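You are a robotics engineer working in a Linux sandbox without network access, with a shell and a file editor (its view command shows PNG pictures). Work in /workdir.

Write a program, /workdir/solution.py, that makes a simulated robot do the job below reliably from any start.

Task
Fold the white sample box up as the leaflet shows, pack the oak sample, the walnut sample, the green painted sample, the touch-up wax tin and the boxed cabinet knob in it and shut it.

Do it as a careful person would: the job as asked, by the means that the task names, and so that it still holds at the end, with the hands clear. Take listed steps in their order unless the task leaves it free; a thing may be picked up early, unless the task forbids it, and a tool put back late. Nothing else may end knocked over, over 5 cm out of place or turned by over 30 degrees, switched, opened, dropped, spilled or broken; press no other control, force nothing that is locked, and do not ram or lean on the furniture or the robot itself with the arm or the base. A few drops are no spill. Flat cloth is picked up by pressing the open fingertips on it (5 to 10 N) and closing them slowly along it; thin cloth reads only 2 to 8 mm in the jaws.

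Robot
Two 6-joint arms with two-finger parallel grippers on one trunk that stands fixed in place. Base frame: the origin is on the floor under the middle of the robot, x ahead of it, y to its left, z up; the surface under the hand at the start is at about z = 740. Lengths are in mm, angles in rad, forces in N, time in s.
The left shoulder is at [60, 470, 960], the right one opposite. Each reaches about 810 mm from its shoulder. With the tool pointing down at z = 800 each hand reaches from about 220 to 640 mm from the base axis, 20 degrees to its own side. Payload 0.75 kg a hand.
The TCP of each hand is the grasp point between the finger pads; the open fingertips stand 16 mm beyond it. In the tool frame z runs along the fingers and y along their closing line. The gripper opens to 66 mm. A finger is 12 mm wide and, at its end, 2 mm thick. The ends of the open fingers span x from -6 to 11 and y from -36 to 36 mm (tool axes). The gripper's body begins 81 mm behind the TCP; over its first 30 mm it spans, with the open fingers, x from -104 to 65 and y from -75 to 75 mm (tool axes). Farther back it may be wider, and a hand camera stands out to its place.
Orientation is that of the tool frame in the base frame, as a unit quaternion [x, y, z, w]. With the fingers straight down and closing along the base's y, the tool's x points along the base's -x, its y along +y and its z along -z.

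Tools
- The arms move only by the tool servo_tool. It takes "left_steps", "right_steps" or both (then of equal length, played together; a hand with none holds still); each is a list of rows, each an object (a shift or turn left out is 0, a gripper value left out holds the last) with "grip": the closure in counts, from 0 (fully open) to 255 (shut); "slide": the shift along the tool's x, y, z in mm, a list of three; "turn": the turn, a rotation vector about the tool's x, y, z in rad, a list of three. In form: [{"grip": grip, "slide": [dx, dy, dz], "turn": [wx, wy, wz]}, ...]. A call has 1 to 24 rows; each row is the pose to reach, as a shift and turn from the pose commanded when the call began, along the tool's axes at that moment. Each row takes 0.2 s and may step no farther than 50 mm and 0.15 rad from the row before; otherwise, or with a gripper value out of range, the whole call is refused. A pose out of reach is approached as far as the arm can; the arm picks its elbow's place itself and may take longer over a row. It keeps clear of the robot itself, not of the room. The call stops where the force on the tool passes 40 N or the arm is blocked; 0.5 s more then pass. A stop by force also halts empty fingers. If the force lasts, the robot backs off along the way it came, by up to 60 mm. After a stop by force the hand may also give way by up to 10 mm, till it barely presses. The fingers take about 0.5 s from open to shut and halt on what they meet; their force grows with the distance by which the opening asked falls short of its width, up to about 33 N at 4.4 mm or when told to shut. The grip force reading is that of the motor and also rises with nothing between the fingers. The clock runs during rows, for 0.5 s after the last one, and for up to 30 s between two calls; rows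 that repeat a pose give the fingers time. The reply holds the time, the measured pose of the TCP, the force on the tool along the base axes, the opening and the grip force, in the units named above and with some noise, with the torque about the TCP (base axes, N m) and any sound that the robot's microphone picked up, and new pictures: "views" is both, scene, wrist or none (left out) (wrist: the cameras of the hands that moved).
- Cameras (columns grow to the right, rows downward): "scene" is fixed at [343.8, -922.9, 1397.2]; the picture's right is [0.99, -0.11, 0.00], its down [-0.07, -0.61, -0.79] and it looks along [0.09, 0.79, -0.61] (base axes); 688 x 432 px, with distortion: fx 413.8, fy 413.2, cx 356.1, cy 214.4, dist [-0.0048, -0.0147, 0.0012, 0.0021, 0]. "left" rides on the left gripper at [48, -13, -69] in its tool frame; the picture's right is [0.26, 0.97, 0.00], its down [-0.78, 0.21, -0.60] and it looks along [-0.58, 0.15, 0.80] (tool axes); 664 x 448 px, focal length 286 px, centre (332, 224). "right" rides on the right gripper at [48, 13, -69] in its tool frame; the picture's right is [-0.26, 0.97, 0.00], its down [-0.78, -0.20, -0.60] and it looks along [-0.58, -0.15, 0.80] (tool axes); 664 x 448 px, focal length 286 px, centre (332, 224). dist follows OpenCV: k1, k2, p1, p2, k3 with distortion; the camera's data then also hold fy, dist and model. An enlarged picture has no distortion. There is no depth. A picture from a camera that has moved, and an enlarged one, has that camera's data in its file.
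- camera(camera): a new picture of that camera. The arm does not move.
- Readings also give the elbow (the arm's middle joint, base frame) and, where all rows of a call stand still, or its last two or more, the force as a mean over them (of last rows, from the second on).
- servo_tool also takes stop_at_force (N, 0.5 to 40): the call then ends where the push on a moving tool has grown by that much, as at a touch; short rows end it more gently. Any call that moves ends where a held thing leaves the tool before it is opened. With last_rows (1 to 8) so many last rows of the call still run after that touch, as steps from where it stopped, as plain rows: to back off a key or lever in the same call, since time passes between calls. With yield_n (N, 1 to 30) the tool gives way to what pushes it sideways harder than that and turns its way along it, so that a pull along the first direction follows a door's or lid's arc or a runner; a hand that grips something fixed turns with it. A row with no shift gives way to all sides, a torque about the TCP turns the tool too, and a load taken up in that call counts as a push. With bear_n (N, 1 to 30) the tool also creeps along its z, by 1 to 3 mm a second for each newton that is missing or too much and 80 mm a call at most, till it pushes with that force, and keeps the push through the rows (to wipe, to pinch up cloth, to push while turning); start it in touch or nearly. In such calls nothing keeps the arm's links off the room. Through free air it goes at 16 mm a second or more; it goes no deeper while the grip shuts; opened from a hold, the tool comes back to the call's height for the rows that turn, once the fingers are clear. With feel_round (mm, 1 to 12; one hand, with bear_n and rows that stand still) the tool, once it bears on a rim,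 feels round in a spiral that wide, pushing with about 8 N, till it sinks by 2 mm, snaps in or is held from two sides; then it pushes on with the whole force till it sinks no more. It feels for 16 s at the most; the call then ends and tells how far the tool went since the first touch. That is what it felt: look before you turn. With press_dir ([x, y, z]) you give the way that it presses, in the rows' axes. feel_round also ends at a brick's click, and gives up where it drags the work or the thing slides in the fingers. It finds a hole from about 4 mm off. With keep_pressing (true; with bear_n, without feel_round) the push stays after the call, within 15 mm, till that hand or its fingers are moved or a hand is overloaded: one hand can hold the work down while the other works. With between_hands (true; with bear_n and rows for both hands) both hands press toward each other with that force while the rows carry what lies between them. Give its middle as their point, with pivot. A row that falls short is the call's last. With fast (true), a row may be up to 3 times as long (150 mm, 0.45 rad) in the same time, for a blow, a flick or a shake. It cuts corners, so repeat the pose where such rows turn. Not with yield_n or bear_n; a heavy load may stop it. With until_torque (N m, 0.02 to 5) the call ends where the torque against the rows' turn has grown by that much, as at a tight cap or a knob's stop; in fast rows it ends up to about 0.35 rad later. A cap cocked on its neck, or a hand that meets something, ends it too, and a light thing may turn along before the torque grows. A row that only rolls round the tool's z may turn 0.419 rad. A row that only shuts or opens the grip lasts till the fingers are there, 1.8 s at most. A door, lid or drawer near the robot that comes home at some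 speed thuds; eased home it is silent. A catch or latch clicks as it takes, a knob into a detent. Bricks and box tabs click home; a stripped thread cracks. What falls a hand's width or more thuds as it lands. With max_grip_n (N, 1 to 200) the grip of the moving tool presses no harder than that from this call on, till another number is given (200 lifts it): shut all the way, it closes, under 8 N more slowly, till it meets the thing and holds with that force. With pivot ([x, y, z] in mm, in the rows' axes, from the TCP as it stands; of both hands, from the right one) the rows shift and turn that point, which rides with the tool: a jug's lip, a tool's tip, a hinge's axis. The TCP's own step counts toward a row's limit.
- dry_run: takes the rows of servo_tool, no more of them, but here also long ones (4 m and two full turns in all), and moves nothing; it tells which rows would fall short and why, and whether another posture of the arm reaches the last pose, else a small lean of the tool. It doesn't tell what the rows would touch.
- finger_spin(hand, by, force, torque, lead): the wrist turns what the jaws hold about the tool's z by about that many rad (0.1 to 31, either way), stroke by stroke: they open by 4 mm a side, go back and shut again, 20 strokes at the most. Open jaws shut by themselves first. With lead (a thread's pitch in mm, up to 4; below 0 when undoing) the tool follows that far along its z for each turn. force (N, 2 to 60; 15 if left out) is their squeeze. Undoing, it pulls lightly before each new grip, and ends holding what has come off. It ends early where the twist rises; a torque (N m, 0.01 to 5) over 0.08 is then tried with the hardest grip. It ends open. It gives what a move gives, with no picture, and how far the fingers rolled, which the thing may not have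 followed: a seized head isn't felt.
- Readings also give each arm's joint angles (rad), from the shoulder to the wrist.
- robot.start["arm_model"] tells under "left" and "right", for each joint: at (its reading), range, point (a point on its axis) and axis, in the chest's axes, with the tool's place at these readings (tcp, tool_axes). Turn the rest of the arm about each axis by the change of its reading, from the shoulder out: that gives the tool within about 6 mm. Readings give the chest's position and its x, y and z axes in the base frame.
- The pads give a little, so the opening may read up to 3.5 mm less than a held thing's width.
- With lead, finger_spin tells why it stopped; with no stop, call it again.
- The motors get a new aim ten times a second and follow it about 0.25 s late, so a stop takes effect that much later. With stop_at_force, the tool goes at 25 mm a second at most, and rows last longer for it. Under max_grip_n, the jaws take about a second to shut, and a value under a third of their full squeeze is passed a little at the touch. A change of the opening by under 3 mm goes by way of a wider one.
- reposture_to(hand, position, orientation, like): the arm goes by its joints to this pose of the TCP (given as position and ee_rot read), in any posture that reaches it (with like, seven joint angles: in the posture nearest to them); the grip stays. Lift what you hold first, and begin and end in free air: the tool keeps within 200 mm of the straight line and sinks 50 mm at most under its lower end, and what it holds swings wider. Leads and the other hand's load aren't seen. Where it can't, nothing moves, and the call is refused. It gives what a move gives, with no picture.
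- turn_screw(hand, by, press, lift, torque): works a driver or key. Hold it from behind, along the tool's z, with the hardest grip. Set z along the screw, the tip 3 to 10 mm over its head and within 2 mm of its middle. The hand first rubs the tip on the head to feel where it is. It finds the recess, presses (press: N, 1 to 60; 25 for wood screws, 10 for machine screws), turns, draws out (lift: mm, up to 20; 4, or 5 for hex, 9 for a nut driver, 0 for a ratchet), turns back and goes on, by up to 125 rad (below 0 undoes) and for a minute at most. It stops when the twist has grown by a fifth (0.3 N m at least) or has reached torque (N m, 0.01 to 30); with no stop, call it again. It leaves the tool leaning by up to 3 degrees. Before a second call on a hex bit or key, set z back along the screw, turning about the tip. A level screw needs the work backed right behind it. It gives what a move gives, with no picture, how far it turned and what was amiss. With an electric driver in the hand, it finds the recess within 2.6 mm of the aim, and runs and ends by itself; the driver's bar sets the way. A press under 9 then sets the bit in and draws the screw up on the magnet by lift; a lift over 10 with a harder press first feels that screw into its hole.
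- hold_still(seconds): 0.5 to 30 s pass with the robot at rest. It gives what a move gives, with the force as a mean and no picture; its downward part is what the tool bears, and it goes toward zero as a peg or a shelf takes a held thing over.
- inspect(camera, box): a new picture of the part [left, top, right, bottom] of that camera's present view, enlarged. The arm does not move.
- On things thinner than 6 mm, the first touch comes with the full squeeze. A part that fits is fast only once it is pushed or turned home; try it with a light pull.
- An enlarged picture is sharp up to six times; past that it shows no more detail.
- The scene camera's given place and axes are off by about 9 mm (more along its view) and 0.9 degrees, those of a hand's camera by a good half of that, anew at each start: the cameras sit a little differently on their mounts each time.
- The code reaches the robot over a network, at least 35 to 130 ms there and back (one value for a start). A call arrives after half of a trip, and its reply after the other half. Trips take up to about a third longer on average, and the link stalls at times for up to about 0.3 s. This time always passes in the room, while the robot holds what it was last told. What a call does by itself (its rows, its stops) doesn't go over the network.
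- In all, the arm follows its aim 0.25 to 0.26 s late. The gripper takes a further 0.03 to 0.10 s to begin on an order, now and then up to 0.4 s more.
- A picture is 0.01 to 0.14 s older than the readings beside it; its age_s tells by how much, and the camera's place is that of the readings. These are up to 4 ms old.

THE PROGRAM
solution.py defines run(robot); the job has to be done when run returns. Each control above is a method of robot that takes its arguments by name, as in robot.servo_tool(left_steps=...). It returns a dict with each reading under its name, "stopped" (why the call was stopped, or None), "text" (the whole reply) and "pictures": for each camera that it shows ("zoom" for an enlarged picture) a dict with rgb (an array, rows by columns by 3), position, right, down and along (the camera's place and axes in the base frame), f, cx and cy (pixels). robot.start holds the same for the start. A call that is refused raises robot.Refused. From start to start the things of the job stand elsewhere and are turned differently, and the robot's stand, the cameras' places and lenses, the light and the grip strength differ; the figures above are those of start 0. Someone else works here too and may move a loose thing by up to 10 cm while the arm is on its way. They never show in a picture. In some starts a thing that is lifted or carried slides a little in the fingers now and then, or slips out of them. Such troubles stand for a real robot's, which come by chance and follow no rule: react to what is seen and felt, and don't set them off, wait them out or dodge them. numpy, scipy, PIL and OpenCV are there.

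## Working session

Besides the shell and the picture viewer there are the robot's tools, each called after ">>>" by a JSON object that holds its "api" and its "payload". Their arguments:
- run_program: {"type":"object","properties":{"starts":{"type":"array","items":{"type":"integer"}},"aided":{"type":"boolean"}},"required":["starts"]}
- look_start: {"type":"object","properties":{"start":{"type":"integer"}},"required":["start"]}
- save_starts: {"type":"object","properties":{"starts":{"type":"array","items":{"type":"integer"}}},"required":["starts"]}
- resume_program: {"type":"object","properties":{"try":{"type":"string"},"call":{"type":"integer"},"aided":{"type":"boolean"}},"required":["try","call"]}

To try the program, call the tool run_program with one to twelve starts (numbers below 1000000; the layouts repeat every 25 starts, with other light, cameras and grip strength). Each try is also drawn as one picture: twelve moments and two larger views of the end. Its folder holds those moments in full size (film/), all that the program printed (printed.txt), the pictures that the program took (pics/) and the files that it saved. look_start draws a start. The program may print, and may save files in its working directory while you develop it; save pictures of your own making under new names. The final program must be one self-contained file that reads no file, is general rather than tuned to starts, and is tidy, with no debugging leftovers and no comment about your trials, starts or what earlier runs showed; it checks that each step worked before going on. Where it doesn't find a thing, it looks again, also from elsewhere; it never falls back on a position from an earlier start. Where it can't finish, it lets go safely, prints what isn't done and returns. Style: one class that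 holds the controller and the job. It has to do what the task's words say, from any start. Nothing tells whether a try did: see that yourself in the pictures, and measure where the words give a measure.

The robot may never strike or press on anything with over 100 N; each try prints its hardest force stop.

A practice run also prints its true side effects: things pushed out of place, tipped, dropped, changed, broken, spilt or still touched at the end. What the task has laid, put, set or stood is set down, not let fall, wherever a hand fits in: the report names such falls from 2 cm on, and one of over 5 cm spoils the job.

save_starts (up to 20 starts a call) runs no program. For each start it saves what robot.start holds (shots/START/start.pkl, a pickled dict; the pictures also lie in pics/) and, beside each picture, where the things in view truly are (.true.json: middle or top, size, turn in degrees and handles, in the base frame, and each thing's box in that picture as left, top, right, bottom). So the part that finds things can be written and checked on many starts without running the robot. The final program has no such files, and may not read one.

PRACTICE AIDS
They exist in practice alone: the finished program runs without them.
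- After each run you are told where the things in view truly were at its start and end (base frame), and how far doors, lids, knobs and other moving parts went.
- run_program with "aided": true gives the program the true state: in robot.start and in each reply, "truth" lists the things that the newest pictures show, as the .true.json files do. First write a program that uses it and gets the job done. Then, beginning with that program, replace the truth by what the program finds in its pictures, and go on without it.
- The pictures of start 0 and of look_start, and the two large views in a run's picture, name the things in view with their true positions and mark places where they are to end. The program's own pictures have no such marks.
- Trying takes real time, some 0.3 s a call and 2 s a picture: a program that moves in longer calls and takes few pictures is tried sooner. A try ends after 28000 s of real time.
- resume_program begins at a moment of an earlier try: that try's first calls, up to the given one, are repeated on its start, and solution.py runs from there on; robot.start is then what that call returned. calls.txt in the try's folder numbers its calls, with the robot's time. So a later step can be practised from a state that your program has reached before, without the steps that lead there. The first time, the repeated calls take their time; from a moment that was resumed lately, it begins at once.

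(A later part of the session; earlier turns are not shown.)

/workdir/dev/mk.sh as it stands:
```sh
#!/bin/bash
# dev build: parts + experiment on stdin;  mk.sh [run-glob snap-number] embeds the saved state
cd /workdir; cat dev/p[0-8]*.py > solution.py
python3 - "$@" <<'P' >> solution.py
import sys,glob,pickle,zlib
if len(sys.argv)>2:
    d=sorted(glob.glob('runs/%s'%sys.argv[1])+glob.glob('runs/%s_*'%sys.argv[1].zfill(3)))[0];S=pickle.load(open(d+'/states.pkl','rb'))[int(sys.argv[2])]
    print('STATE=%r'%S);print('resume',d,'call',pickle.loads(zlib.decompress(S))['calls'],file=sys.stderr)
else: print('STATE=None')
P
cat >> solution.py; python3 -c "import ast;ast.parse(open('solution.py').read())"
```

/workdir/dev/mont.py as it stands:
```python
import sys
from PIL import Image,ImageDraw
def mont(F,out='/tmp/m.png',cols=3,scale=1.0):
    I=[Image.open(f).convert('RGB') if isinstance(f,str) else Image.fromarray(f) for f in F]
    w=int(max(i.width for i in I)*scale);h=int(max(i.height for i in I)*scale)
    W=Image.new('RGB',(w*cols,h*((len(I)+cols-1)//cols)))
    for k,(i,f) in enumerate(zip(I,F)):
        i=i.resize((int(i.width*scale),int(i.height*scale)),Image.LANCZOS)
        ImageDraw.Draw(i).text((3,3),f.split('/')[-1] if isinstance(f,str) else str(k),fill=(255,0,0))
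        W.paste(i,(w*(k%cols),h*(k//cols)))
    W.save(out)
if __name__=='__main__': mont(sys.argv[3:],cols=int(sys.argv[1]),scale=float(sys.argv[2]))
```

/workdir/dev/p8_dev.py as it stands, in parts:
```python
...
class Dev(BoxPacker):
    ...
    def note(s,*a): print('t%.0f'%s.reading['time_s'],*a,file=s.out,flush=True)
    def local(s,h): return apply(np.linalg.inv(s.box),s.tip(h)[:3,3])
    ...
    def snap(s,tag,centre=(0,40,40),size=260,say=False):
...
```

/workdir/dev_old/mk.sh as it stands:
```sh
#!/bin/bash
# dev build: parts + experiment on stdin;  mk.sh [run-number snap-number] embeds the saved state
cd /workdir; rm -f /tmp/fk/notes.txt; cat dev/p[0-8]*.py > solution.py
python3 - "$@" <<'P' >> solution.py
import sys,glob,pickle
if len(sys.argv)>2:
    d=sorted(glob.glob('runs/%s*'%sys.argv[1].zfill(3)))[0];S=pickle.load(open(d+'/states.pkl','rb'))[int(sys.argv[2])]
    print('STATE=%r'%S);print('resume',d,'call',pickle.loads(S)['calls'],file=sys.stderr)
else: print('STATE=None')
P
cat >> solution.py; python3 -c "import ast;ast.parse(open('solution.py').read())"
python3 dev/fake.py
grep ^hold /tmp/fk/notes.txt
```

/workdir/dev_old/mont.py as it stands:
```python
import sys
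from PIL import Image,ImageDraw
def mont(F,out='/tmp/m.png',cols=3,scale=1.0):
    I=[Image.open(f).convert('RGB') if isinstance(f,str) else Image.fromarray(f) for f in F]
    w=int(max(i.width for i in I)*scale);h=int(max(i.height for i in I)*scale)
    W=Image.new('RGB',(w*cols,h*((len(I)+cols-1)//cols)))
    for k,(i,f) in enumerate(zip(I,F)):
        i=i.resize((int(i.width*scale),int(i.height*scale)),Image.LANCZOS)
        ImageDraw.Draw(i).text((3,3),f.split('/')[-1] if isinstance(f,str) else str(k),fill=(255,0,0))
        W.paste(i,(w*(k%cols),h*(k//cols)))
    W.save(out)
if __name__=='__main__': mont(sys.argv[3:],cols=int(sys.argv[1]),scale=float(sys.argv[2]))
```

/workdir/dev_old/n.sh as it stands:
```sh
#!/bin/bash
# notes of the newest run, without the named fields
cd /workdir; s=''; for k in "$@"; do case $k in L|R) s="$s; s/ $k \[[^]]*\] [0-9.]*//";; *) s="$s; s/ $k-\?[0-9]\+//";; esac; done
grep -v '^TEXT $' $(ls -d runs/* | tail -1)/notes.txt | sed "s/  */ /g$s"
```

>>> {"api": "run_program", "payload": {"starts": [0,1,2,4,5,10], "aided": true}}

```text
start 0: the program ran to its end; ended at 1124 s after 570 calls; force stops 0; side effects: none; picture: runs/073_start0/film.png
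truly, at the start (base frame, mm): white sample box middle [401.0, -156.0, 741.0], turned -12.0 degrees; oak sample middle [684.0, -341.0, 749.0], turned -151.0 degrees; white sample box inside top [401.0, -154.0, 743.0], turned -12.0 degrees; walnut sample middle [493.0, -543.0, 749.0], turned 98.0 degrees; green painted sample middle [526.0, -393.0, 749.0], turned 59.0 degrees; touch-up wax tin middle [610.0, 271.0, 750.0], turned 142.0 degrees; boxed cabinet knob middle [528.0, 390.0, 752.0], turned -104.0 degrees; white sample box right front ear middle [512.0, -300.0, 741.0], turned to -0.0 degrees (shut 90.0, open 0.0); white sample box front wall middle [376.0, -272.0, 741.0], turned to -0.0 degrees (shut 90.0, open 0.0); white sample box wall top middle [369.0, -303.0, 741.0], turned to -0.0 degrees (shut 90.0, open 0.0); white sample box inner wall middle [363.0, -332.0, 741.0], turned to -0.0 degrees (shut 90.0, open 0.0); white sample box right side middle [537.0, -185.0, 741.0], turned to 0.0 degrees (shut 90.0, open 0.0); white sample box left lid wing middle [325.0, 103.0, 741.0], turned to 0.0 degrees (shut 90.0, open 0.0); white sample box lid middle [450.0, 72.0, 741.0], turned to 0.0 degrees (shut 90.0, open 0.0); white sample box left back ear middle [290.0, -12.0, 741.0], turned to 0.0 degrees (shut 90.0, open 0.0); white sample box back wall middle [426.0, -39.0, 741.0], turned to -0.0 degrees (shut 90.0, open 0.0)
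truly, at the end (base frame, mm): white sample box middle [378.0, -228.0, 741.0], turned -2.0 degrees; oak sample middle [441.0, 484.0, 749.0], turned -90.0 degrees; white sample box inside top [378.0, -226.0, 743.0], turned -2.0 degrees; walnut sample middle [456.0, 412.0, 760.0], turned 46.0 degrees; green painted sample middle [574.0, 499.0, 749.0], turned 90.0 degrees; boxed cabinet knob middle [530.0, 437.0, 752.0], turned -178.0 degrees; white sample box lid flap middle [388.0, 84.0, 843.0], turned to 55.5 degrees (shut 90.0, open 0.0); white sample box left back ear middle [298.0, -140.0, 769.0], turned to 95.6 degrees (shut 90.0, open 0.0); white sample box left lid wing middle [283.0, -4.0, 812.0], turned to 102.7 degrees (shut 90.0, open 0.0); white sample box left side middle [266.0, -224.0, 769.0], turned to 89.1 degrees (shut 90.0, open 0.0); white sample box back wall middle [382.0, -110.0, 752.0], turned to 22.4 degrees (shut 90.0, open 0.0); white sample box lid middle [385.0, -4.0, 791.0], turned to -2.8 degrees (shut 90.0, open 0.0); white sample box wall top middle [375.0, -316.0, 797.0], turned to 86.1 degrees (shut 90.0, open 0.0); white sample box right back ear middle [464.0, -141.0, 770.0], turned to 87.4 degrees (shut 90.0, open 0.0); white sample box inner wall middle [376.0, -312.0, 770.0], turned to 93.1 degrees (shut 90.0, open 0.0); white sample box right lid wing middle [488.0, -11.0, 813.0], turned to 101.0 degrees (shut 90.0, open 0.0)
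truly, parts that move: white sample box right front ear turns from 90 (shut) to 0 (open) degrees: -0 at the start, -31.6 to 159.8 on the way, 89.6 at the end; white sample box front wall turns from 90 (shut) to 0 (open) degrees: -0 at the start, -0.2 to 90.5 on the way, 89.5 at the end; white sample box wall top turns from 90 (shut) to 0 (open) degrees: -0 at the start, -0.2 to 111.6 on the way, 86.1 at the end; white sample box inner wall turns from 90 (shut) to 0 (open) degrees: -0 at the start, -0 to 109.8 on the way, 93.1 at the end; white sample box right side turns from 90 (shut) to 0 (open) degrees: 0 at the start, 0 to 147.9 on the way, 89 at the end; white sample box left lid wing turns from 90 (shut) to 0 (open) degrees: 0 at the start, 0 to 172 on the way, 102.7 at the end; white sample box lid turns from 90 (shut) to 0 (open) degrees: 0 at the start, -2.8 to 13.1 on the way, -2.8 at the end; white sample box left back ear turns from 90 (shut) to 0 (open) degrees: 0 at the start, -78.9 to 168.7 on the way, 95.6 at the end

start 1: the program ran to its end; ended at 1044 s after 500 calls; force stops 0; side effects: none; picture: runs/073_start1/film.png
truly, at the start (base frame, mm): white sample box middle [321.0, -22.0, 741.0], turned -19.0 degrees; oak sample middle [395.0, -427.0, 749.0], turned 74.0 degrees; white sample box inside top [322.0, -20.0, 743.0], turned -19.0 degrees; walnut sample middle [327.0, -330.0, 749.0], turned -22.0 degrees; green painted sample middle [509.0, -410.0, 749.0], turned -31.0 degrees; touch-up wax tin middle [320.0, 424.0, 750.0], turned 60.0 degrees; boxed cabinet knob middle [430.0, 522.0, 752.0], turned 178.0 degrees; white sample box right front ear middle [414.0, -179.0, 741.0], turned to -0.0 degrees (shut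 90.0, open 0.0); white sample box left back ear middle [229.0, 135.0, 741.0], turned to 0.0 degrees (shut 90.0, open 0.0); white sample box back wall middle [360.0, 91.0, 741.0], turned to -0.0 degrees (shut 90.0, open 0.0); white sample box left side middle [190.0, 24.0, 741.0], turned to 0.0 degrees (shut 90.0, open 0.0); white sample box inner wall middle [262.0, -192.0, 741.0], turned to -0.0 degrees (shut 90.0, open 0.0); white sample box wall top middle [272.0, -164.0, 741.0], turned to -0.0 degrees (shut 90.0, open 0.0); white sample box left lid wing middle [278.0, 244.0, 741.0], turned to 0.0 degrees (shut 90.0, open 0.0); white sample box front wall middle [282.0, -135.0, 741.0], turned to -0.0 degrees (shut 90.0, open 0.0); white sample box lid middle [398.0, 198.0, 741.0], turned to 0.0 degrees (shut 90.0, open 0.0)
truly, at the end (base frame, mm): white sample box middle [385.0, -42.0, 741.0], turned 0.0 degrees; white sample box wall top middle [385.0, -130.0, 797.0], turned to 81.8 degrees (shut 90.0, open 0.0); white sample box left front ear middle [303.0, -130.0, 769.0], turned to 89.6 degrees (shut 90.0, open 0.0); white sample box front wall middle [385.0, -133.0, 769.0], turned to 89.5 degrees (shut 90.0, open 0.0); white sample box inner wall middle [385.0, -126.0, 770.0], turned to 97.4 degrees (shut 90.0, open 0.0); white sample box lid middle [385.0, -35.0, 794.0], turned to 93.9 degrees (shut 90.0, open 0.0); white sample box left back ear middle [302.0, 47.0, 769.0], turned to 89.5 degrees (shut 90.0, open 0.0); white sample box back wall middle [385.0, 51.0, 769.0], turned to 87.9 degrees (shut 90.0, open 0.0); white sample box left lid wing middle [282.0, -37.0, 773.0], turned to 102.4 degrees (shut 90.0, open 0.0); white sample box left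 side middle [273.0, -42.0, 769.0], turned to 89.9 degrees (shut 90.0, open 0.0); white sample box right side middle [496.0, -41.0, 769.0], turned to 89.5 degrees (shut 90.0, open 0.0)
truly, parts that move: white sample box right front ear turns from 90 (shut) to 0 (open) degrees: -0 at the start, -30.3 to 159.5 on the way, 89.6 at the end; white sample box left back ear turns from 90 (shut) to 0 (open) degrees: 0 at the start, -71.4 to 172 on the way, 89.5 at the end; white sample box back wall turns from 90 (shut) to 0 (open) degrees: -0 at the start, -0.1 to 87.9 on the way, 87.9 at the end; white sample box left side turns from 90 (shut) to 0 (open) degrees: 0 at the start, 0 to 158.9 on the way, 89.9 at the end; white sample box inner wall turns from 90 (shut) to 0 (open) degrees: -0 at the start, -0 to 108.4 on the way, 97.4 at the end; white sample box wall top turns from 90 (shut) to 0 (open) degrees: -0 at the start, -0.1 to 102.9 on the way, 81.8 at the end; white sample box left lid wing turns from 90 (shut) to 0 (open) degrees: 0 at the start, 0 to 172 on the way, 102.4 at the end; white sample box front wall turns from 90 (shut) to 0 (open) degrees: -0 at the start, -0.2 to 90.5 on the way, 89.5 at the end
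The box is folded up, packed and shut.

start 2: the program ran to its end; ended at 1130 s after 545 calls; force stops 0; side effects: none; picture: runs/073_start2/film.png
truly, at the start (base frame, mm): white sample box middle [396.0, -93.0, 741.0], turned 27.0 degrees; oak sample middle [635.0, -477.0, 749.0], turned 81.0 degrees; white sample box inside top [395.0, -91.0, 743.0], turned 27.0 degrees; walnut sample middle [442.0, -387.0, 749.0], turned -109.0 degrees; green painted sample middle [712.0, -221.0, 749.0], turned 176.0 degrees; touch-up wax tin middle [340.0, 414.0, 750.0], turned 82.0 degrees; boxed cabinet knob middle [613.0, 436.0, 752.0], turned -123.0 degrees; white sample box lid middle [291.0, 116.0, 741.0], turned to -0.0 degrees (shut 90.0, open 0.0); white sample box back wall middle [342.0, 14.0, 741.0], turned to -0.0 degrees (shut 90.0, open 0.0); white sample box right lid wing middle [404.0, 177.0, 741.0], turned to 0.0 degrees (shut 90.0, open 0.0); white sample box right back ear middle [467.0, 75.0, 741.0], turned to 0.0 degrees (shut 90.0, open 0.0); white sample box lid flap middle [241.0, 213.0, 741.0], turned to 0.0 degrees (shut 90.0, open 0.0); white sample box left lid wing middle [174.0, 61.0, 741.0], turned to 0.0 degrees (shut 90.0, open 0.0); white sample box left back ear middle [219.0, -50.0, 741.0], turned to 0.0 degrees (shut 90.0, open 0.0); white sample box right side middle [520.0, -30.0, 741.0], turned to 0.0 degrees (shut 90.0, open 0.0); white sample box left front ear middle [325.0, -260.0, 741.0], turned to -0.0 degrees (shut 90.0, open 0.0)
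truly, at the end (base frame, mm): white sample box middle [403.0, -31.0, 741.0], turned 1.0 degrees; oak sample middle [405.0, -57.0, 752.0], turned 92.0 degrees; white sample box inside top [403.0, -30.0, 743.0], turned 1.0 degrees; walnut sample middle [466.0, -56.0, 752.0], turned -88.0 degrees; green painted sample middle [706.0, -221.0, 749.0], turned 176.0 degrees; touch-up wax tin middle [352.0, 14.0, 753.0], turned 82.0 degrees; boxed cabinet knob middle [429.0, 15.0, 755.0], turned -180.0 degrees; white sample box lid flap middle [396.0, 299.0, 762.0], turned to 62.2 degrees (shut 90.0, open 0.0); white sample box left lid wing middle [296.0, 203.0, 763.0], turned to 102.6 degrees (shut 90.0, open 0.0); white sample box lid middle [398.0, 202.0, 741.0], turned to -0.0 degrees (shut 90.0, open 0.0); white sample box wall top middle [405.0, -120.0, 797.0], turned to 81.9 degrees (shut 90.0, open 0.0); white sample box right lid wing middle [501.0, 208.0, 763.0], turned to 101.1 degrees (shut 90.0, open 0.0); white sample box front wall middle [405.0, -123.0, 769.0], turned to 89.5 degrees (shut 90.0, open 0.0); white sample box inner wall middle [405.0, -116.0, 770.0], turned to 97.3 degrees (shut 90.0, open 0.0); white sample box left back ear middle [319.0, 61.0, 769.0], turned to 78.2 degrees (shut 90.0, open 0.0); white sample box back wall middle [401.0, 88.0, 741.0], turned to 0.0 degrees (shut 90.0, open 0.0)
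truly, parts that move: white sample box lid turns from 90 (shut) to 0 (open) degrees: -0 at the start, -0.4 to 0.1 on the way, -0 at the end; white sample box back wall turns from 90 (shut) to 0 (open) degrees: -0 at the start, -0.1 to 1 on the way, 0 at the end; white sample box right lid wing turns from 90 (shut) to 0 (open) degrees: 0 at the start, 0 to 172 on the way, 101.1 at the end; white sample box right back ear turns from 90 (shut) to 0 (open) degrees: 0 at the start, -27.9 to 153.3 on the way, 86.9 at the end; white sample box lid flap turns from 90 (shut) to 0 (open) degrees: 0 at the start, 0 to 109.5 on the way, 62.2 at the end; white sample box left lid wing turns from 90 (shut) to 0 (open) degrees: 0 at the start, 0 to 172 on the way, 102.6 at the end; white sample box left back ear turns from 90 (shut) to 0 (open) degrees: 0 at the start, -66 to 170.3 on the way, 78.2 at the end; white sample box right side turns from 90 (shut) to 0 (open) degrees: 0 at the start, 0 to 146.9 on the way, 88.8 at the end
Stopped, as packing the things did not work: packing the green painted sample did not work. Not done: packing the things, shutting the lid.

start 4: the program ran to its end; ended at 642 s after 323 calls; force stops 2, the hardest at 40 N; side effects: sample box is still touched; sample box front is still touched; sample box inner is still touched; picture: runs/073_start4/film.png
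truly, at the start (base frame, mm): white sample box middle [438.0, 62.0, 741.0], turned -25.0 degrees; oak sample middle [494.0, -247.0, 749.0], turned -165.0 degrees; white sample box inside top [439.0, 64.0, 743.0], turned -25.0 degrees; walnut sample middle [664.0, -222.0, 749.0], turned 164.0 degrees; green painted sample middle [664.0, -306.0, 749.0], turned 155.0 degrees; touch-up wax tin middle [366.0, 465.0, 750.0], turned 21.0 degrees; boxed cabinet knob middle [630.0, 502.0, 752.0], turned -67.0 degrees; white sample box left back ear middle [361.0, 227.0, 741.0], turned to 0.0 degrees (shut 90.0, open 0.0); white sample box left lid wing middle [421.0, 331.0, 741.0], turned to 0.0 degrees (shut 90.0, open 0.0); white sample box back wall middle [488.0, 171.0, 741.0], turned to -0.0 degrees (shut 90.0, open 0.0); white sample box lid middle [536.0, 274.0, 741.0], turned to 0.0 degrees (shut 90.0, open 0.0); white sample box left side middle [312.0, 121.0, 741.0], turned to 0.0 degrees (shut 90.0, open 0.0); white sample box lid flap middle [582.0, 373.0, 741.0], turned to 0.0 degrees (shut 90.0, open 0.0); white sample box right lid wing middle [654.0, 223.0, 741.0], turned to 0.0 degrees (shut 90.0, open 0.0); white sample box right back ear middle [614.0, 111.0, 741.0], turned to 0.0 degrees (shut 90.0, open 0.0); white sample box left front ear middle [262.0, 14.0, 741.0], turned to -0.0 degrees (shut 90.0, open 0.0)
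truly, at the end (base frame, mm): white sample box middle [429.0, -1.0, 741.0], turned -1.0 degrees; oak sample middle [469.0, -406.0, 749.0], turned -179.0 degrees; white sample box inside top [429.0, 0.0, 743.0], turned -1.0 degrees; walnut sample middle [664.0, -222.0, 749.0], turned 164.0 degrees; green painted sample middle [664.0, -306.0, 749.0], turned 155.0 degrees; touch-up wax tin middle [366.0, 465.0, 750.0], turned 21.0 degrees; boxed cabinet knob middle [630.0, 502.0, 752.0], turned -67.0 degrees; white sample box wall top middle [427.0, -80.0, 797.0], turned to 55.4 degrees (shut 90.0, open 0.0); white sample box inner wall middle [428.0, -50.0, 803.0], turned to 13.9 degrees (shut 90.0, open 0.0); white sample box front wall middle [427.0, -88.0, 769.0], turned to 100.5 degrees (shut 90.0, open 0.0); white sample box back wall middle [432.0, 118.0, 742.0], turned to 0.2 degrees (shut 90.0, open 0.0); white sample box right back ear middle [523.0, 86.0, 777.0], turned to 87.7 degrees (shut 90.0, open 0.0); white sample box left front ear middle [326.0, -65.0, 773.0], turned to 140.7 degrees (shut 90.0, open 0.0); white sample box right front ear middle [530.0, -69.0, 773.0], turned to 140.9 degrees (shut 90.0, open 0.0); white sample box left back ear middle [339.0, 84.0, 776.0], turned to 98.6 degrees (shut 90.0, open 0.0); white sample box right side middle [549.0, -4.0, 768.0], turned to 72.5 degrees (shut 90.0, open 0.0)
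truly, parts that move: white sample box left back ear turns from 90 (shut) to 0 (open) degrees: 0 at the start, -71.6 to 168.1 on the way, 98.6 at the end; white sample box left lid wing turns from 90 (shut) to 0 (open) degrees: 0 at the start, 0 to 0.3 on the way, 0.3 at the end; white sample box back wall turns from 90 (shut) to 0 (open) degrees: -0 at the start, -0 to 5.4 on the way, 0.2 at the end; white sample box lid turns from 90 (shut) to 0 (open) degrees: 0 at the start, -0.4 to 0 on the way, -0.3 at the end; white sample box left side turns from 90 (shut) to 0 (open) degrees: 0 at the start, 0 to 159 on the way, 71.4 at the end; white sample box lid flap turns from 90 (shut) to 0 (open) degrees: 0 at the start, 0 to 0.3 on the way, 0.2 at the end; white sample box right lid wing turns from 90 (shut) to 0 (open) degrees: 0 at the start, 0 to 0.4 on the way, 0.4 at the end; white sample box right back ear turns from 90 (shut) to 0 (open) degrees: 0 at the start, -31.3 to 155 on the way, 87.7 at the end

start 5: the program ran to its end; ended at 1091 s after 530 calls; force stops 1, the hardest at 40 N; side effects: none; picture: runs/073_start5/film.png
truly, at the start (base frame, mm): white sample box middle [453.0, 41.0, 741.0], turned 163.0 degrees; oak sample middle [627.0, -210.0, 749.0], turned 13.0 degrees; white sample box inside top [453.0, 39.0, 743.0], turned 163.0 degrees; walnut sample middle [501.0, -486.0, 749.0], turned -36.0 degrees; green painted sample middle [593.0, -365.0, 749.0], turned -147.0 degrees; touch-up wax tin middle [450.0, 522.0, 750.0], turned -88.0 degrees; boxed cabinet knob middle [530.0, 310.0, 752.0], turned 160.0 degrees; white sample box right front ear middle [355.0, 194.0, 741.0], turned to -0.0 degrees (shut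 90.0, open 0.0); white sample box front wall middle [488.0, 155.0, 741.0], turned to -0.0 degrees (shut 90.0, open 0.0); white sample box right side middle [320.0, 82.0, 741.0], turned to 0.0 degrees (shut 90.0, open 0.0); white sample box wall top middle [497.0, 184.0, 741.0], turned to -0.0 degrees (shut 90.0, open 0.0); white sample box inner wall middle [506.0, 213.0, 741.0], turned to -0.0 degrees (shut 90.0, open 0.0); white sample box right lid wing middle [261.0, -148.0, 741.0], turned to 0.0 degrees (shut 90.0, open 0.0); white sample box lid middle [385.0, -182.0, 741.0], turned to 0.0 degrees (shut 90.0, open 0.0); white sample box back wall middle [418.0, -73.0, 741.0], turned to -0.0 degrees (shut 90.0, open 0.0); white sample box right back ear middle [286.0, -31.0, 741.0], turned to 0.0 degrees (shut 90.0, open 0.0)
truly, at the end (base frame, mm): white sample box middle [397.0, 9.0, 741.0], turned 180.0 degrees; white sample box wall top middle [397.0, 98.0, 797.0], turned to 82.2 degrees (shut 90.0, open 0.0); white sample box front wall middle [397.0, 101.0, 769.0], turned to 89.5 degrees (shut 90.0, open 0.0); white sample box inner wall middle [397.0, 94.0, 770.0], turned to 97.0 degrees (shut 90.0, open 0.0); white sample box lid flap middle [397.0, 90.0, 768.0], turned to 86.1 degrees (shut 90.0, open 0.0); white sample box right back ear middle [314.0, -79.0, 769.0], turned to 89.8 degrees (shut 90.0, open 0.0); white sample box back wall middle [396.0, -83.0, 769.0], turned to 87.9 degrees (shut 90.0, open 0.0); white sample box lid middle [396.0, 2.0, 794.0], turned to 93.7 degrees (shut 90.0, open 0.0); white sample box right side middle [285.0, 10.0, 769.0], turned to 89.5 degrees (shut 90.0, open 0.0); white sample box right lid wing middle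 [293.0, 5.0, 773.0], turned to 99.1 degrees (shut 90.0, open 0.0)
truly, parts that move: white sample box right front ear turns from 90 (shut) to 0 (open) degrees: -0 at the start, -54.8 to 164.2 on the way, 89.6 at the end; white sample box front wall turns from 90 (shut) to 0 (open) degrees: -0 at the start, -0.2 to 90.5 on the way, 89.5 at the end; white sample box right side turns from 90 (shut) to 0 (open) degrees: 0 at the start, 0 to 153.9 on the way, 89.5 at the end; white sample box wall top turns from 90 (shut) to 0 (open) degrees: -0 at the start, -0.1 to 103.2 on the way, 82.2 at the end; white sample box inner wall turns from 90 (shut) to 0 (open) degrees: -0 at the start, -0 to 110.4 on the way, 97 at the end; white sample box right lid wing turns from 90 (shut) to 0 (open) degrees: 0 at the start, 0 to 170.1 on the way, 99.1 at the end; white sample box lid turns from 90 (shut) to 0 (open) degrees: 0 at the start, -1 to 93.7 on the way, 93.7 at the end; white sample box back wall turns from 90 (shut) to 0 (open) degrees: -0 at the start, -0.1 to 87.9 on the way, 87.9 at the end
The box is folded up, packed and shut.

start 10: the program ran to its end; ended at 726 s after 346 calls; force stops 0; side effects: none; picture: runs/073_start10/film.png
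truly, at the start (base frame, mm): white sample box middle [444.0, -9.0, 741.0], turned 5.0 degrees; oak sample middle [312.0, -323.0, 749.0], turned 54.0 degrees; white sample box inside top [444.0, -7.0, 743.0], turned 5.0 degrees; walnut sample middle [694.0, -153.0, 749.0], turned 145.0 degrees; green painted sample middle [490.0, -295.0, 749.0], turned 178.0 degrees; touch-up wax tin middle [386.0, 504.0, 750.0], turned -71.0 degrees; boxed cabinet knob middle [565.0, 423.0, 752.0], turned 4.0 degrees; white sample box left front ear middle [315.0, -138.0, 741.0], turned to -0.0 degrees (shut 90.0, open 0.0); white sample box left side middle [305.0, -21.0, 741.0], turned to 0.0 degrees (shut 90.0, open 0.0); white sample box front wall middle [454.0, -128.0, 741.0], turned to -0.0 degrees (shut 90.0, open 0.0); white sample box left back ear middle [295.0, 96.0, 741.0], turned to 0.0 degrees (shut 90.0, open 0.0); white sample box wall top middle [457.0, -158.0, 741.0], turned to -0.0 degrees (shut 90.0, open 0.0); white sample box left lid wing middle [296.0, 216.0, 741.0], turned to 0.0 degrees (shut 90.0, open 0.0); white sample box inner wall middle [459.0, -189.0, 741.0], turned to -0.0 degrees (shut 90.0, open 0.0); white sample box back wall middle [434.0, 110.0, 741.0], turned to -0.0 degrees (shut 90.0, open 0.0); white sample box lid middle [424.0, 224.0, 741.0], turned to 0.0 degrees (shut 90.0, open 0.0)
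truly, at the end (base frame, mm): white sample box middle [422.0, 0.0, 742.0], turned -2.0 degrees; oak sample middle [336.0, -417.0, 749.0], turned 46.0 degrees; white sample box inside top [422.0, 2.0, 743.0], turned -2.0 degrees; walnut sample middle [694.0, -153.0, 749.0], turned 145.0 degrees; green painted sample middle [477.0, -406.0, 749.0], turned -180.0 degrees; touch-up wax tin middle [386.0, 504.0, 750.0], turned -71.0 degrees; boxed cabinet knob middle [565.0, 423.0, 752.0], turned 4.0 degrees; white sample box inner wall middle [417.0, -139.0, 816.0], turned to 12.8 degrees (shut 90.0, open 0.0); white sample box wall top middle [418.0, -127.0, 788.0], turned to 4.0 degrees (shut 90.0, open 0.0); white sample box left front ear middle [331.0, -79.0, 774.0], turned to 101.6 degrees (shut 90.0, open 0.0); white sample box left back ear middle [337.0, 88.0, 774.0], turned to 97.1 degrees (shut 90.0, open 0.0); white sample box front wall middle [418.0, -108.0, 763.0], turned to 52.0 degrees (shut 90.0, open 0.0); white sample box left side middle [305.0, 5.0, 769.0], turned to 78.4 degrees (shut 90.0, open 0.0); white sample box left lid wing middle [303.0, 242.0, 742.0], turned to 0.2 degrees (shut 90.0, open 0.0); white sample box back wall middle [427.0, 119.0, 742.0], turned to -0.0 degrees (shut 90.0, open 0.0); white sample box right front ear middle [508.0, -90.0, 775.0], turned to 91.3 degrees (shut 90.0, open 0.0)
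truly, parts that move: white sample box left front ear turns from 90 (shut) to 0 (open) degrees: -0 at the start, -72.7 to 172 on the way, 101.6 at the end; white sample box left side turns from 90 (shut) to 0 (open) degrees: 0 at the start, 0 to 159.3 on the way, 78.4 at the end; white sample box front wall turns from 90 (shut) to 0 (open) degrees: -0 at the start, -0.2 to 94 on the way, 52 at the end; white sample box left back ear turns from 90 (shut) to 0 (open) degrees: 0 at the start, -72.6 to 170.8 on the way, 97.1 at the end; white sample box wall top turns from 90 (shut) to 0 (open) degrees: -0 at the start, -0.4 to 16.2 on the way, 4 at the end; white sample box left lid wing turns from 90 (shut) to 0 (open) degrees: 0 at the start, 0 to 0.2 on the way, 0.2 at the end; white sample box inner wall turns from 90 (shut) to 0 (open) degrees: -0 at the start, -0 to 28.1 on the way, 12.8 at the end; white sample box back wall turns from 90 (shut) to 0 (open) degrees: -0 at the start, -0 to 0.7 on the way, -0 at the end
```

```bash
cd /workdir/dev; for k in 0 1 2 4 5 10; do echo "== $k"; W=190 ./n.sh 073_start$k'' '!!|STOP|LOST|END|shut\?' 2>/dev/null; done; cat n.sh
```

```text
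== 0
t132 !! not done
t459 !! not done
t740 STOP a move ended early: stopped in row 13 (right hand): the held thing left the tool; the commanded pose is now the measured one [(array([-60.6, 385. , 289.8]), [0.2, -0.3, 1.3]), (arr
t777 !! packing the oak sample the oak sample is not in sight
t782 v62 LOST box 387 -37 0.5 err 26.4 -75.9 6.1 ag 10/102
t973 !! setting the walnut sample aside the walnut sample is not in sight
t1122 v92 LOST box 384 -34 -0.4 err 5.5 194.1 1.5 BW50/22 LID40/-3 ag 3/105
t1122 v92 LOST box 360 -160 -18.4 err -18.1 67.7 -16.5 BW50/22 LID40/-3 ag 2/108
t1122 !! shutting the lid the box is not in sight
== 1
t400 !! not done
t500 !! not done
t512 v36 LOST box 416 -15 -2.4 err 1.2 1.9 0.1 LFE90/102 FW94/49 WT88/3 IW97/12 ag 0/4
t584 !! not done
t604 v41 LOST box 422 -30 -0.9 err 1.2 1.5 0.0 LFE90/101 FW96/48 WT83/4 IW97/12 ag 0/4
t660 !! not done
t667 v44 LOST box 423 -12 -1.7 err 1.5 2.6 0.2 LS88/80 LFE90/102 LBE91/97 FW94/49 WT84/4 IW97/12 ag 0/4
t724 !! not done
== 2
t461 !! not done
t877 !! packing the things packing the green painted sample did not work
t999 !! packing the things packing the green painted sample did not work
t1123 !! packing the things packing the green painted sample did not work
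t1130 END #30 box 405 -37 0.8 err 1.6 -5.6 -0.3 LFE90/90 LBE96/78 FW90/90 WT83/82 IW97/97 LW105/103 RW101/101 FLAP61/62 {'oak ': [1.0, -26.0, 12.0], 'waln': [62.0, -26.0, 12.0], 'gree': [299
== 4
t299 !! not done
t500 !! not done
t506 v37 LOST box 427 -8 0.3 err 10.6 1.4 0.7 RS68/61 LFE90/96 RFE90/95 LBE90/99 FW95/71 WT84/11 IW97/10 ag 4/8
t560 v39 LOST box 425 -8 -0.4 err 5.6 -1.7 0.3 LS90/62 LFE90/103 LBE89/99 FW90/74 WT83/60 IW97/9 ag 50/102
t560 v39 LOST box 456 -12 5.6 err 36.9 -5.7 6.3 LS90/62 LFE90/103 LBE89/99 FW90/74 WT83/60 IW97/9 ag 47/103
t560 !! folding the front wall the box is not in sight
t569 v41 LOST box 429 -5 -0.1 err 9.5 1.0 0.7 RS66/60 LFE90/103 RFE90/103 LBE89/99 FW90/74 WT16/60 IW0/9 ag 0/0
t598 STOP a move ended early: stopped in row 5 (right hand): the force on the tool passed its limit at 40 N (the readings are from after the stop); the commanded pose is now the measured one
t598 !! folding the front wall a move ended early: stopped in row 5 (right hand): the force on the tool passed its limit at 40 N (the readings are from after the stop); the commanded pose is
t613 v44 LOST box 430 0 -1.1 err 6.0 2.1 -0.2 LFE90/103 RFE91/103 LBE88/99 FW92/73 WT12/58 IW0/11 ag 0/0
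t642 STOP a move ended early: stopped in row 5 (right hand): the force on the tool passed its limit at 40 N (the readings are from after the stop); the commanded pose is now the measured one
t642 !! folding the front wall a move ended early: stopped in row 5 (right hand): the force on the tool passed its limit at 40 N (the readings are from after the stop); the commanded pose is
== 5
t284 STOP a move ended early: stopped in row 4 (left hand): the force on the tool passed its limit at 40 N (the readings are from after the stop); the commanded pose is now the measured one 
t284 !! folding the near back ear a move ended early: stopped in row 4 (left hand): the force on the tool passed its limit at 40 N (the readings are from after the stop); the commanded pose 
t387 !! not done
t1089 v82 shut? box 393 11 0.3 err -3.4 1.8 0.6 BW88/88 LID94/94 RW95/99 FLAP88/86
t1091 END #33 box 393 11 0.3 err -3.4 1.8 0.6 RS90/90 LFE90/90 RFE90/90 LBE96/90 RBE94/90 FW90/90 WT83/82 IW97/97 BW88/88 LID94/94 FLAP88/86 {'oak ': [57.0, -28.0, 12.0], 'waln': [-1.0, -33.
== 10
t400 !! not done
t500 !! not done
t512 v36 LOST box 416 -15 -2.4 err 1.2 1.9 0.1 LFE90/102 FW94/49 WT88/3 IW97/12 ag 0/4
t584 !! not done
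t604 v41 LOST box 422 -30 -0.9 err 1.2 1.5 0.0 LFE90/101 FW96/48 WT83/4 IW97/12 ag 0/4
t660 !! not done
t667 v44 LOST box 423 -12 -1.7 err 1.5 2.6 0.2 LS88/80 LFE90/102 LBE91/97 FW94/49 WT84/4 IW97/12 ag 0/4
t724 !! not done
#!/bin/bash
# n.sh [run-glob] [egrep pattern]
cd /workdir; d=$(ls -d runs/${1:-*}* | tail -1); sed 's/  */ /g; s/\[ /[/g; s/ \]/]/g' $d/notes.txt | grep -E "${2:-.}" | cut -c1-${W:-170}
```

```bash
cd /workdir/dev; sed -i 's|d=$(ls -d runs/${1:-\*}\* . tail -1)|d=runs/$1; [ -f $d/notes.txt ] \|\| d=$(ls -d runs/${1:-*}* \| tail -1)|' n.sh; cat show.sh; W=150 ./n.sh 073_start10 | awk '{t=substr($1,2)+0} t>340 && t<590'; echo;  W=150 ./n.sh 073_start4 | awk '{t=substr($1,2)+0} t>380 && t<520'; ls ../runs/073_start10 | grep jpg | tr '\n' ' '
```

```text
#!/bin/bash
# show.sh cols scale [glob]
cd /workdir; d=${D:-$(ls -d runs/* | tail -1)}; [ -z "$Q" ] && cat $d/notes.txt; python3 dev/mont.py ${1:-4} ${2:-0.6} $(eval ls $d/${3:-s*.jpg})
t345 v26 watch box 412 -31 -2.1 err 1.4 1.3 0.1 RS74/? LFE0/-38 RBE86/? ag 172/178
t345 > folding the far front ear #10
t350 v27 confi box 411 -31 -2.2 err 1.1 1.4 -0.1 ag 61/64
t361 #11 fold_ear box 411 -31 -2.2 err 0.9 2.0 -0.1 RFE-13/160
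t372 v28 watch box 412 -32 -2.1 err 0.8 1.3 0.1 RS85/? LFE0/-38 RFE88/? ag 152/158
t372 > folding the near front ear #12
t378 v29 confi box 413 -32 -2.1 err 1.9 1.6 0.1 LFE0/-38 ag 46/48
t388 #13 fold_ear box 413 -32 -2.1 err 1.9 1.8 -0.0 LFE0/166
t400 v30 watch box 413 -32 -2.1 err 1.4 1.3 -0.0 LS84/90 LFE76/92 ag 127/138
t400 !! not done
t400 > folding the near front ear #14
t406 v31 confi box 413 -32 -2.2 err 1.2 1.7 -0.1 LS84/90 LFE76/92 ag 39/41
t416 #15 fold_ear box 413 -32 -2.2 err 0.8 2.3 -0.1 LS84/75 LFE76/172
t428 v32 watch box 414 -33 -2.1 err 1.5 1.5 0.0 LS83/89 LFE90/91 ag 127/135
t428 > folding the front wall #16
t433 v33 confi box 413 -33 -2.1 err 0.8 1.4 0.0 ag 35/35
t453 v34 pry box 414 -34 -2.1 err 1.3 1.5 -0.0 LS83/89 ag 34/34
t464 #17 roll_front box 414 -34 -2.1 err 0.5 1.6 0.0 LS83/89 LFE90/102 RFE87/92 FW0/76
t500 v35 watch box 416 -15 -2.4 err 1.2 1.9 0.1 LFE90/102 FW94/51 WT88/3 IW97/12 ag 92/109
t500 !! not done
t500 > folding the front wall #18
t512 v36 LOST box 416 -15 -2.4 err 1.2 1.9 0.1 LFE90/102 FW94/49 WT88/3 IW97/12 ag 0/4
t521 v37 watch box 416 -16 -2.4 err 1.5 1.7 0.1 LFE90/102 FW95/49 WT88/3 IW97/12 ag 100/113
t543 #19 roll_front box 416 -16 -2.4 err 1.2 1.9 -0.1 LFE90/102 FW95/76 WT88/3 IW97/12
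t584 v38 watch box 418 5 -2.9 err 0.9 1.9 0.1 LFE90/102 LBE93/97 FW95/51 WT83/4 IW97/12 ag 89/104
t584 !! not done
t584 > folding the front wall #20
t584 drag to 420 -35 0
t589 v39 confi box 416 5 -3.3 err -1.7 2.1 -0.3 LFE90/102 LBE93/97 FW95/51 WT83/4 IW97/12 ag 109/126

t387 v29 watch box 404 -40 -3.6 err 7.3 1.7 0.1 RS85/? LFE0/-37 RFE88/? LBE90/99 ag 135/143
t387 v29 watch waln 677 -222 err [13.4 -0.2 -10.2]
t387 > folding the near front ear #14
t392 v30 confi box 405 -40 -3.7 err 7.7 1.7 -0.0 LFE0/-37 LBE90/99 ag 46/49
t402 #15 fold_ear box 405 -40 -3.7 err 5.7 3.5 0.1 LFE0/167 LBE90/99
t412 v31 watch box 406 -43 -3.7 err 7.4 1.6 0.1 LS84/86 LFE96/91 LBE90/99 ag 115/128
t412 v31 watch waln 671 -219 err [7.4 2.6 -10.6]; gree 673 -302 err [9.4 3.7 1.7]
t412 > folding the front wall #16
t412 drag to 420 -35 -0
t416 v32 confi box 406 -43 -3.8 err 7.0 1.8 0.0 LFE96/91 ag 114/120
t427 v33 watch box 415 -34 -1.5 err 7.5 1.6 0.1 LFE96/91 LBE90/99 ag 116/127
t432 v34 confi box 415 -34 -1.6 err 7.4 1.3 0.1 LFE96/91 LBE90/99 ag 34/34
t454 v35 pry box 417 -36 -1.7 err 7.2 1.5 -0.1 LFE96/91 LBE90/99 ag 38/38
t466 #17 roll_front box 417 -36 -1.7 err 6.7 1.9 0.1 LFE96/91 RFE87/91 LBE90/99 FW0/73 WT0/11
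t500 v36 watch box 427 -8 0.3 err 10.6 1.5 0.7 LS90/62 LFE90/96 LBE90/99 FW95/71 WT84/11 IW97/10 ag 80/92
t500 v36 watch waln 676 -223 err [12.4 -0.7 -8.5]
t500 !! not done
t500 > folding the front wall #18
t506 v37 LOST box 427 -8 0.3 err 10.6 1.4 0.7 RS68/61 LFE90/96 RFE90/95 LBE90/99 FW95/71 WT84/11 IW97/10 ag 4/8
t510 v38 watch box 425 -8 -0.4 err 7.9 1.7 0.1 LS89/62 LFE90/96 LBE89/99 FW89/71 WT84/11 IW97/10 ag 95/109
t510 v38 watch gree 678 -307 err [13.6 -0.8 -5.6]
s001_finding_the_blank.jpg s002_folding_the_near_side.jpg s003_fold_flap.jpg s004_folding_the_far_side.jpg s005_fold_flap.jpg s006_folding_the_near_back_ear.jpg s007_fold_ear.jpg s008_folding_the_far_back_ear.jpg s009_fold_ear.jpg s010_folding_the_far_front_ear.jpg s011_fold_ear.jpg s012_folding_the_near_front_ear.jpg s013_fold_ear.jpg s014_folding_the_near_front_ear.jpg s015_fold_ear.jpg s016_folding_the_front_wall.jpg s017_roll_front.jpg s018_folding_the_front_wall.jpg s019_roll_front.jpg s020_folding_the_front_wall.jpg s021_roll_front.jpg s022_folding_the_front_wall.jpg s023_roll_front.jpg s024_undone.jpg 
```

```bash
cd /workdir; for k in 0 1 2 4 5 10; do W=150 dev/n.sh 073_start$k 'roll_front' | head -1; done; python3 dev/mont.py 3 0.62 $(for k in 0 1 2 4 5 10; do ls runs/073_start$k/s*roll_front.jpg | head -1; done)
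```

```text
t369 #17 roll_front box 407 -44 -2.3 err -1.5 -1.3 -0.4 LS83/90 FW0/15 WT0/112 IW8/24
t566 #21 roll_front box 416 -34 -1.4 err -1.8 0.4 -0.2 LS84/90 LBE88/103 FW0/25 WT0/103 IW8/24
t366 #15 roll_front box 419 -37 -0.3 err 0.1 -5.1 -0.9 FW0/15 WT0/112 IW8/24
t466 #17 roll_front box 417 -36 -1.7 err 6.7 1.9 0.1 LFE96/91 RFE87/91 LBE90/99 FW0/73 WT0/11
t503 #20 roll_front box 416 32 2.3 err -3.3 1.6 0.4 FW0/24 WT0/103 IW8/23
t464 #17 roll_front box 414 -34 -2.1 err 0.5 1.6 0.0 LS83/89 LFE90/102 RFE87/92 FW0/76
```

View /tmp/m.png

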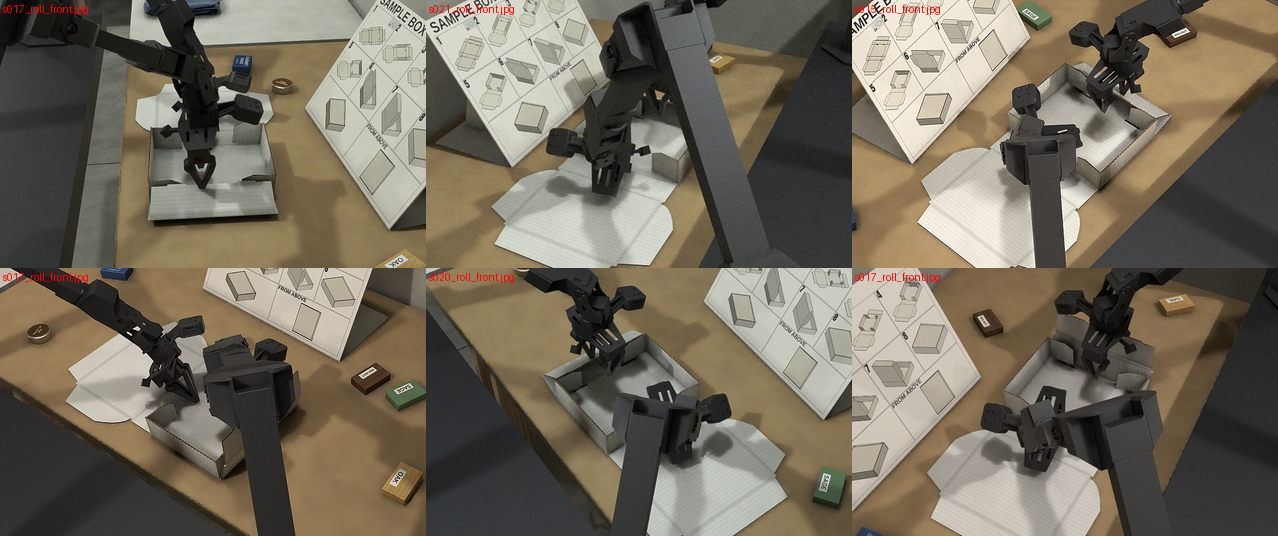

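```bash
cd /workdir/dev; ./mk.sh 073_start10 16 <<'E'
class X(Dev):
    def go(s,hand,points,*a,**k):
        if sys._getframe(1).f_code.co_name!='roll_front' or len(points)>6: return super().go(hand,points,*a,**k)
        for p in points:
            super().go(hand,[p],*a,**k);s.snap('r',(0,-100,70),130)
            T=s.robot.fresh;s.note(s.n,s.local(hand),s.reading[hand+'_ft_force'],[round(T[n]['now']) if n in T else None for n in('front wall','wall top','inner wall','left side','right side')])
    def lock_front(s): raise Stop
def run(robot): s=X(robot);s.limit=1;s.run()
E
```

```text
resume runs/073_start10 call 208
```

>>> {"api": "resume_program", "payload": {"try": "073_start10", "call": 208, "aided": true}}

```text
start 10: the program ran to its end; ended at 479 s after 42 calls; force stops 0; side effects: sample box is still touched; sample box inner is still touched; picture: runs/074_start10/film.png
truly, at the start (base frame, mm): white sample box middle [444.0, -9.0, 741.0], turned 5.0 degrees; oak sample middle [312.0, -323.0, 749.0], turned 54.0 degrees; white sample box inside top [444.0, -7.0, 743.0], turned 5.0 degrees; walnut sample middle [694.0, -153.0, 749.0], turned 145.0 degrees; green painted sample middle [490.0, -295.0, 749.0], turned 178.0 degrees; touch-up wax tin middle [386.0, 504.0, 750.0], turned -71.0 degrees; boxed cabinet knob middle [565.0, 423.0, 752.0], turned 4.0 degrees; white sample box left front ear middle [315.0, -138.0, 741.0], turned to -0.0 degrees (shut 90.0, open 0.0); white sample box left side middle [305.0, -21.0, 741.0], turned to 0.0 degrees (shut 90.0, open 0.0); white sample box front wall middle [454.0, -128.0, 741.0], turned to -0.0 degrees (shut 90.0, open 0.0); white sample box left back ear middle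 [295.0, 96.0, 741.0], turned to 0.0 degrees (shut 90.0, open 0.0); white sample box wall top middle [457.0, -158.0, 741.0], turned to -0.0 degrees (shut 90.0, open 0.0); white sample box left lid wing middle [296.0, 216.0, 741.0], turned to 0.0 degrees (shut 90.0, open 0.0); white sample box inner wall middle [459.0, -189.0, 741.0], turned to -0.0 degrees (shut 90.0, open 0.0); white sample box back wall middle [434.0, 110.0, 741.0], turned to -0.0 degrees (shut 90.0, open 0.0); white sample box lid middle [424.0, 224.0, 741.0], turned to 0.0 degrees (shut 90.0, open 0.0)
truly, at the end (base frame, mm): white sample box middle [413.0, -35.0, 741.0], turned -2.0 degrees; oak sample middle [336.0, -417.0, 749.0], turned 46.0 degrees; white sample box inside top [413.0, -34.0, 743.0], turned -2.0 degrees; walnut sample middle [694.0, -153.0, 749.0], turned 145.0 degrees; green painted sample middle [477.0, -406.0, 749.0], turned -180.0 degrees; touch-up wax tin middle [386.0, 504.0, 750.0], turned -71.0 degrees; boxed cabinet knob middle [565.0, 423.0, 752.0], turned 4.0 degrees; white sample box back wall middle [418.0, 84.0, 742.0], turned to 0.3 degrees (shut 90.0, open 0.0); white sample box inner wall middle [407.0, -195.0, 799.0], turned to 10.0 degrees (shut 90.0, open 0.0); white sample box wall top middle [408.0, -174.0, 777.0], turned to 0.5 degrees (shut 90.0, open 0.0); white sample box right back ear middle [501.0, 51.0, 772.0], turned to 87.1 degrees (shut 90.0, open 0.0); white sample box left back ear middle [333.0, 52.0, 770.0], turned to 97.4 degrees (shut 90.0, open 0.0); white sample box front wall middle [409.0, -149.0, 758.0], turned to 36.8 degrees (shut 90.0, open 0.0); white sample box left front ear middle [327.0, -114.0, 770.0], turned to 101.6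 degrees (shut 90.0, open 0.0); white sample box right side middle [527.0, -40.0, 769.0], turned to 84.5 degrees (shut 90.0, open 0.0); white sample box left side middle [301.0, -31.0, 769.0], turned to 88.8 degrees (shut 90.0, open 0.0)
truly, parts that move: white sample box left front ear turns from 90 (shut) to 0 (open) degrees: -0 at the start, -72.7 to 172 on the way, 101.6 at the end; white sample box left side turns from 90 (shut) to 0 (open) degrees: 0 at the start, 0 to 159.3 on the way, 88.8 at the end; white sample box front wall turns from 90 (shut) to 0 (open) degrees: -0 at the start, -0.2 to 90.8 on the way, 36.8 at the end; white sample box left back ear turns from 90 (shut) to 0 (open) degrees: 0 at the start, -72.6 to 170.8 on the way, 97.4 at the end; white sample box wall top turns from 90 (shut) to 0 (open) degrees: -0 at the start, -0.2 to 14.6 on the way, 0.5 at the end; white sample box left lid wing turns from 90 (shut) to 0 (open) degrees: 0 at the start, 0 to 0.2 on the way, 0.2 at the end; white sample box inner wall turns from 90 (shut) to 0 (open) degrees: -0 at the start, -0 to 26.3 on the way, 10 at the end; white sample box back wall turns from 90 (shut) to 0 (open) degrees: -0 at the start, -0 to 0.3 on the way, 0.3 at the end
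```

```bash
cd /workdir/dev; ./n.sh; Q=1 ./show.sh 4 0.5 's0{24,25,26,27,28,29,30,31,32,33,34,35}*.jpg'
```

```text
t429 > folding the front wall #17
t433 v33 confi box 414 -34 -2.2 err 1.2 1.2 -0.1 LS83/89 ag 34/34
t456 v34 pry box 413 -34 -2.2 err 0.6 1.5 -0.1 LS83/89 ag 34/34
t458 18 [-13.6 -185.5 14.1] [0.6, 0.8, 2.0] [0, 0, 8, None, 86]
t462 19 [-13.4 -139.1 71.6] [-2.0, -5.2, -2.5] [25, 15, 26, None, 86]
t464 20 [-12.8 -109.1 82.9] [-4.9, -8.2, 2.5] [48, 11, 22, None, 86]
t465 21 [-13.7 -74.7 89.5] [-5.3, -8.3, 1.8] [74, 7, 17, None, 85]
t466 22 [-15.1 -56.3 83.4] [-4.2, -8.7, 3.2] [89, 6, 16, 89, None]
t467 23 [-13.8 -55.5 74.2] [-5.7, -10.6, 7.4] [91, 8, 16, 89, None]
t468 24 [-12.7 -67.8 55.2] [2.3, 0.4, 2.2] [85, 2, 11, 89, None]
t469 25 [-13.1 -76.6 40.7] [0.3, 0.3, 3.1] [76, 1, 11, 89, None]
t472 #26 roll_front box 413 -34 -2.2 err 0.1 1.7 0.2 LS83/89 LFE90/102 RFE87/92 FW0/75
t473 27 [-13.8 -78.5 68.] [6.0, 5.8, -3.1] [75, 2, 11, 89, None]
t474 28 [-13.8 -86.8 90.7] [5.7, 6.7, -3.7] [71, 2, 11, None, 84]
t475 29 [-14.4 -133.5 89.9] [5.7, 6.2, -2.4] [46, 1, 11, None, 84]
t477 30 [-12.9 -183.7 82.] [6.6, 3.6, -2.6] [45, 1, 11, 89, 84]
t478 31 [-14.8 -183.8 55.5] [1.9, 0.8, 2.3] [37, 0, 10, 89, 84]ls: cannot access 'runs/074_start10/s032*.jpg': No such file or directory
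ls: cannot access 'runs/074_start10/s033*.jpg': No such file or directory
ls: cannot access 'runs/074_start10/s034*.jpg': No such file or directory
ls: cannot access 'runs/074_start10/s035*.jpg': No such file or directory
```

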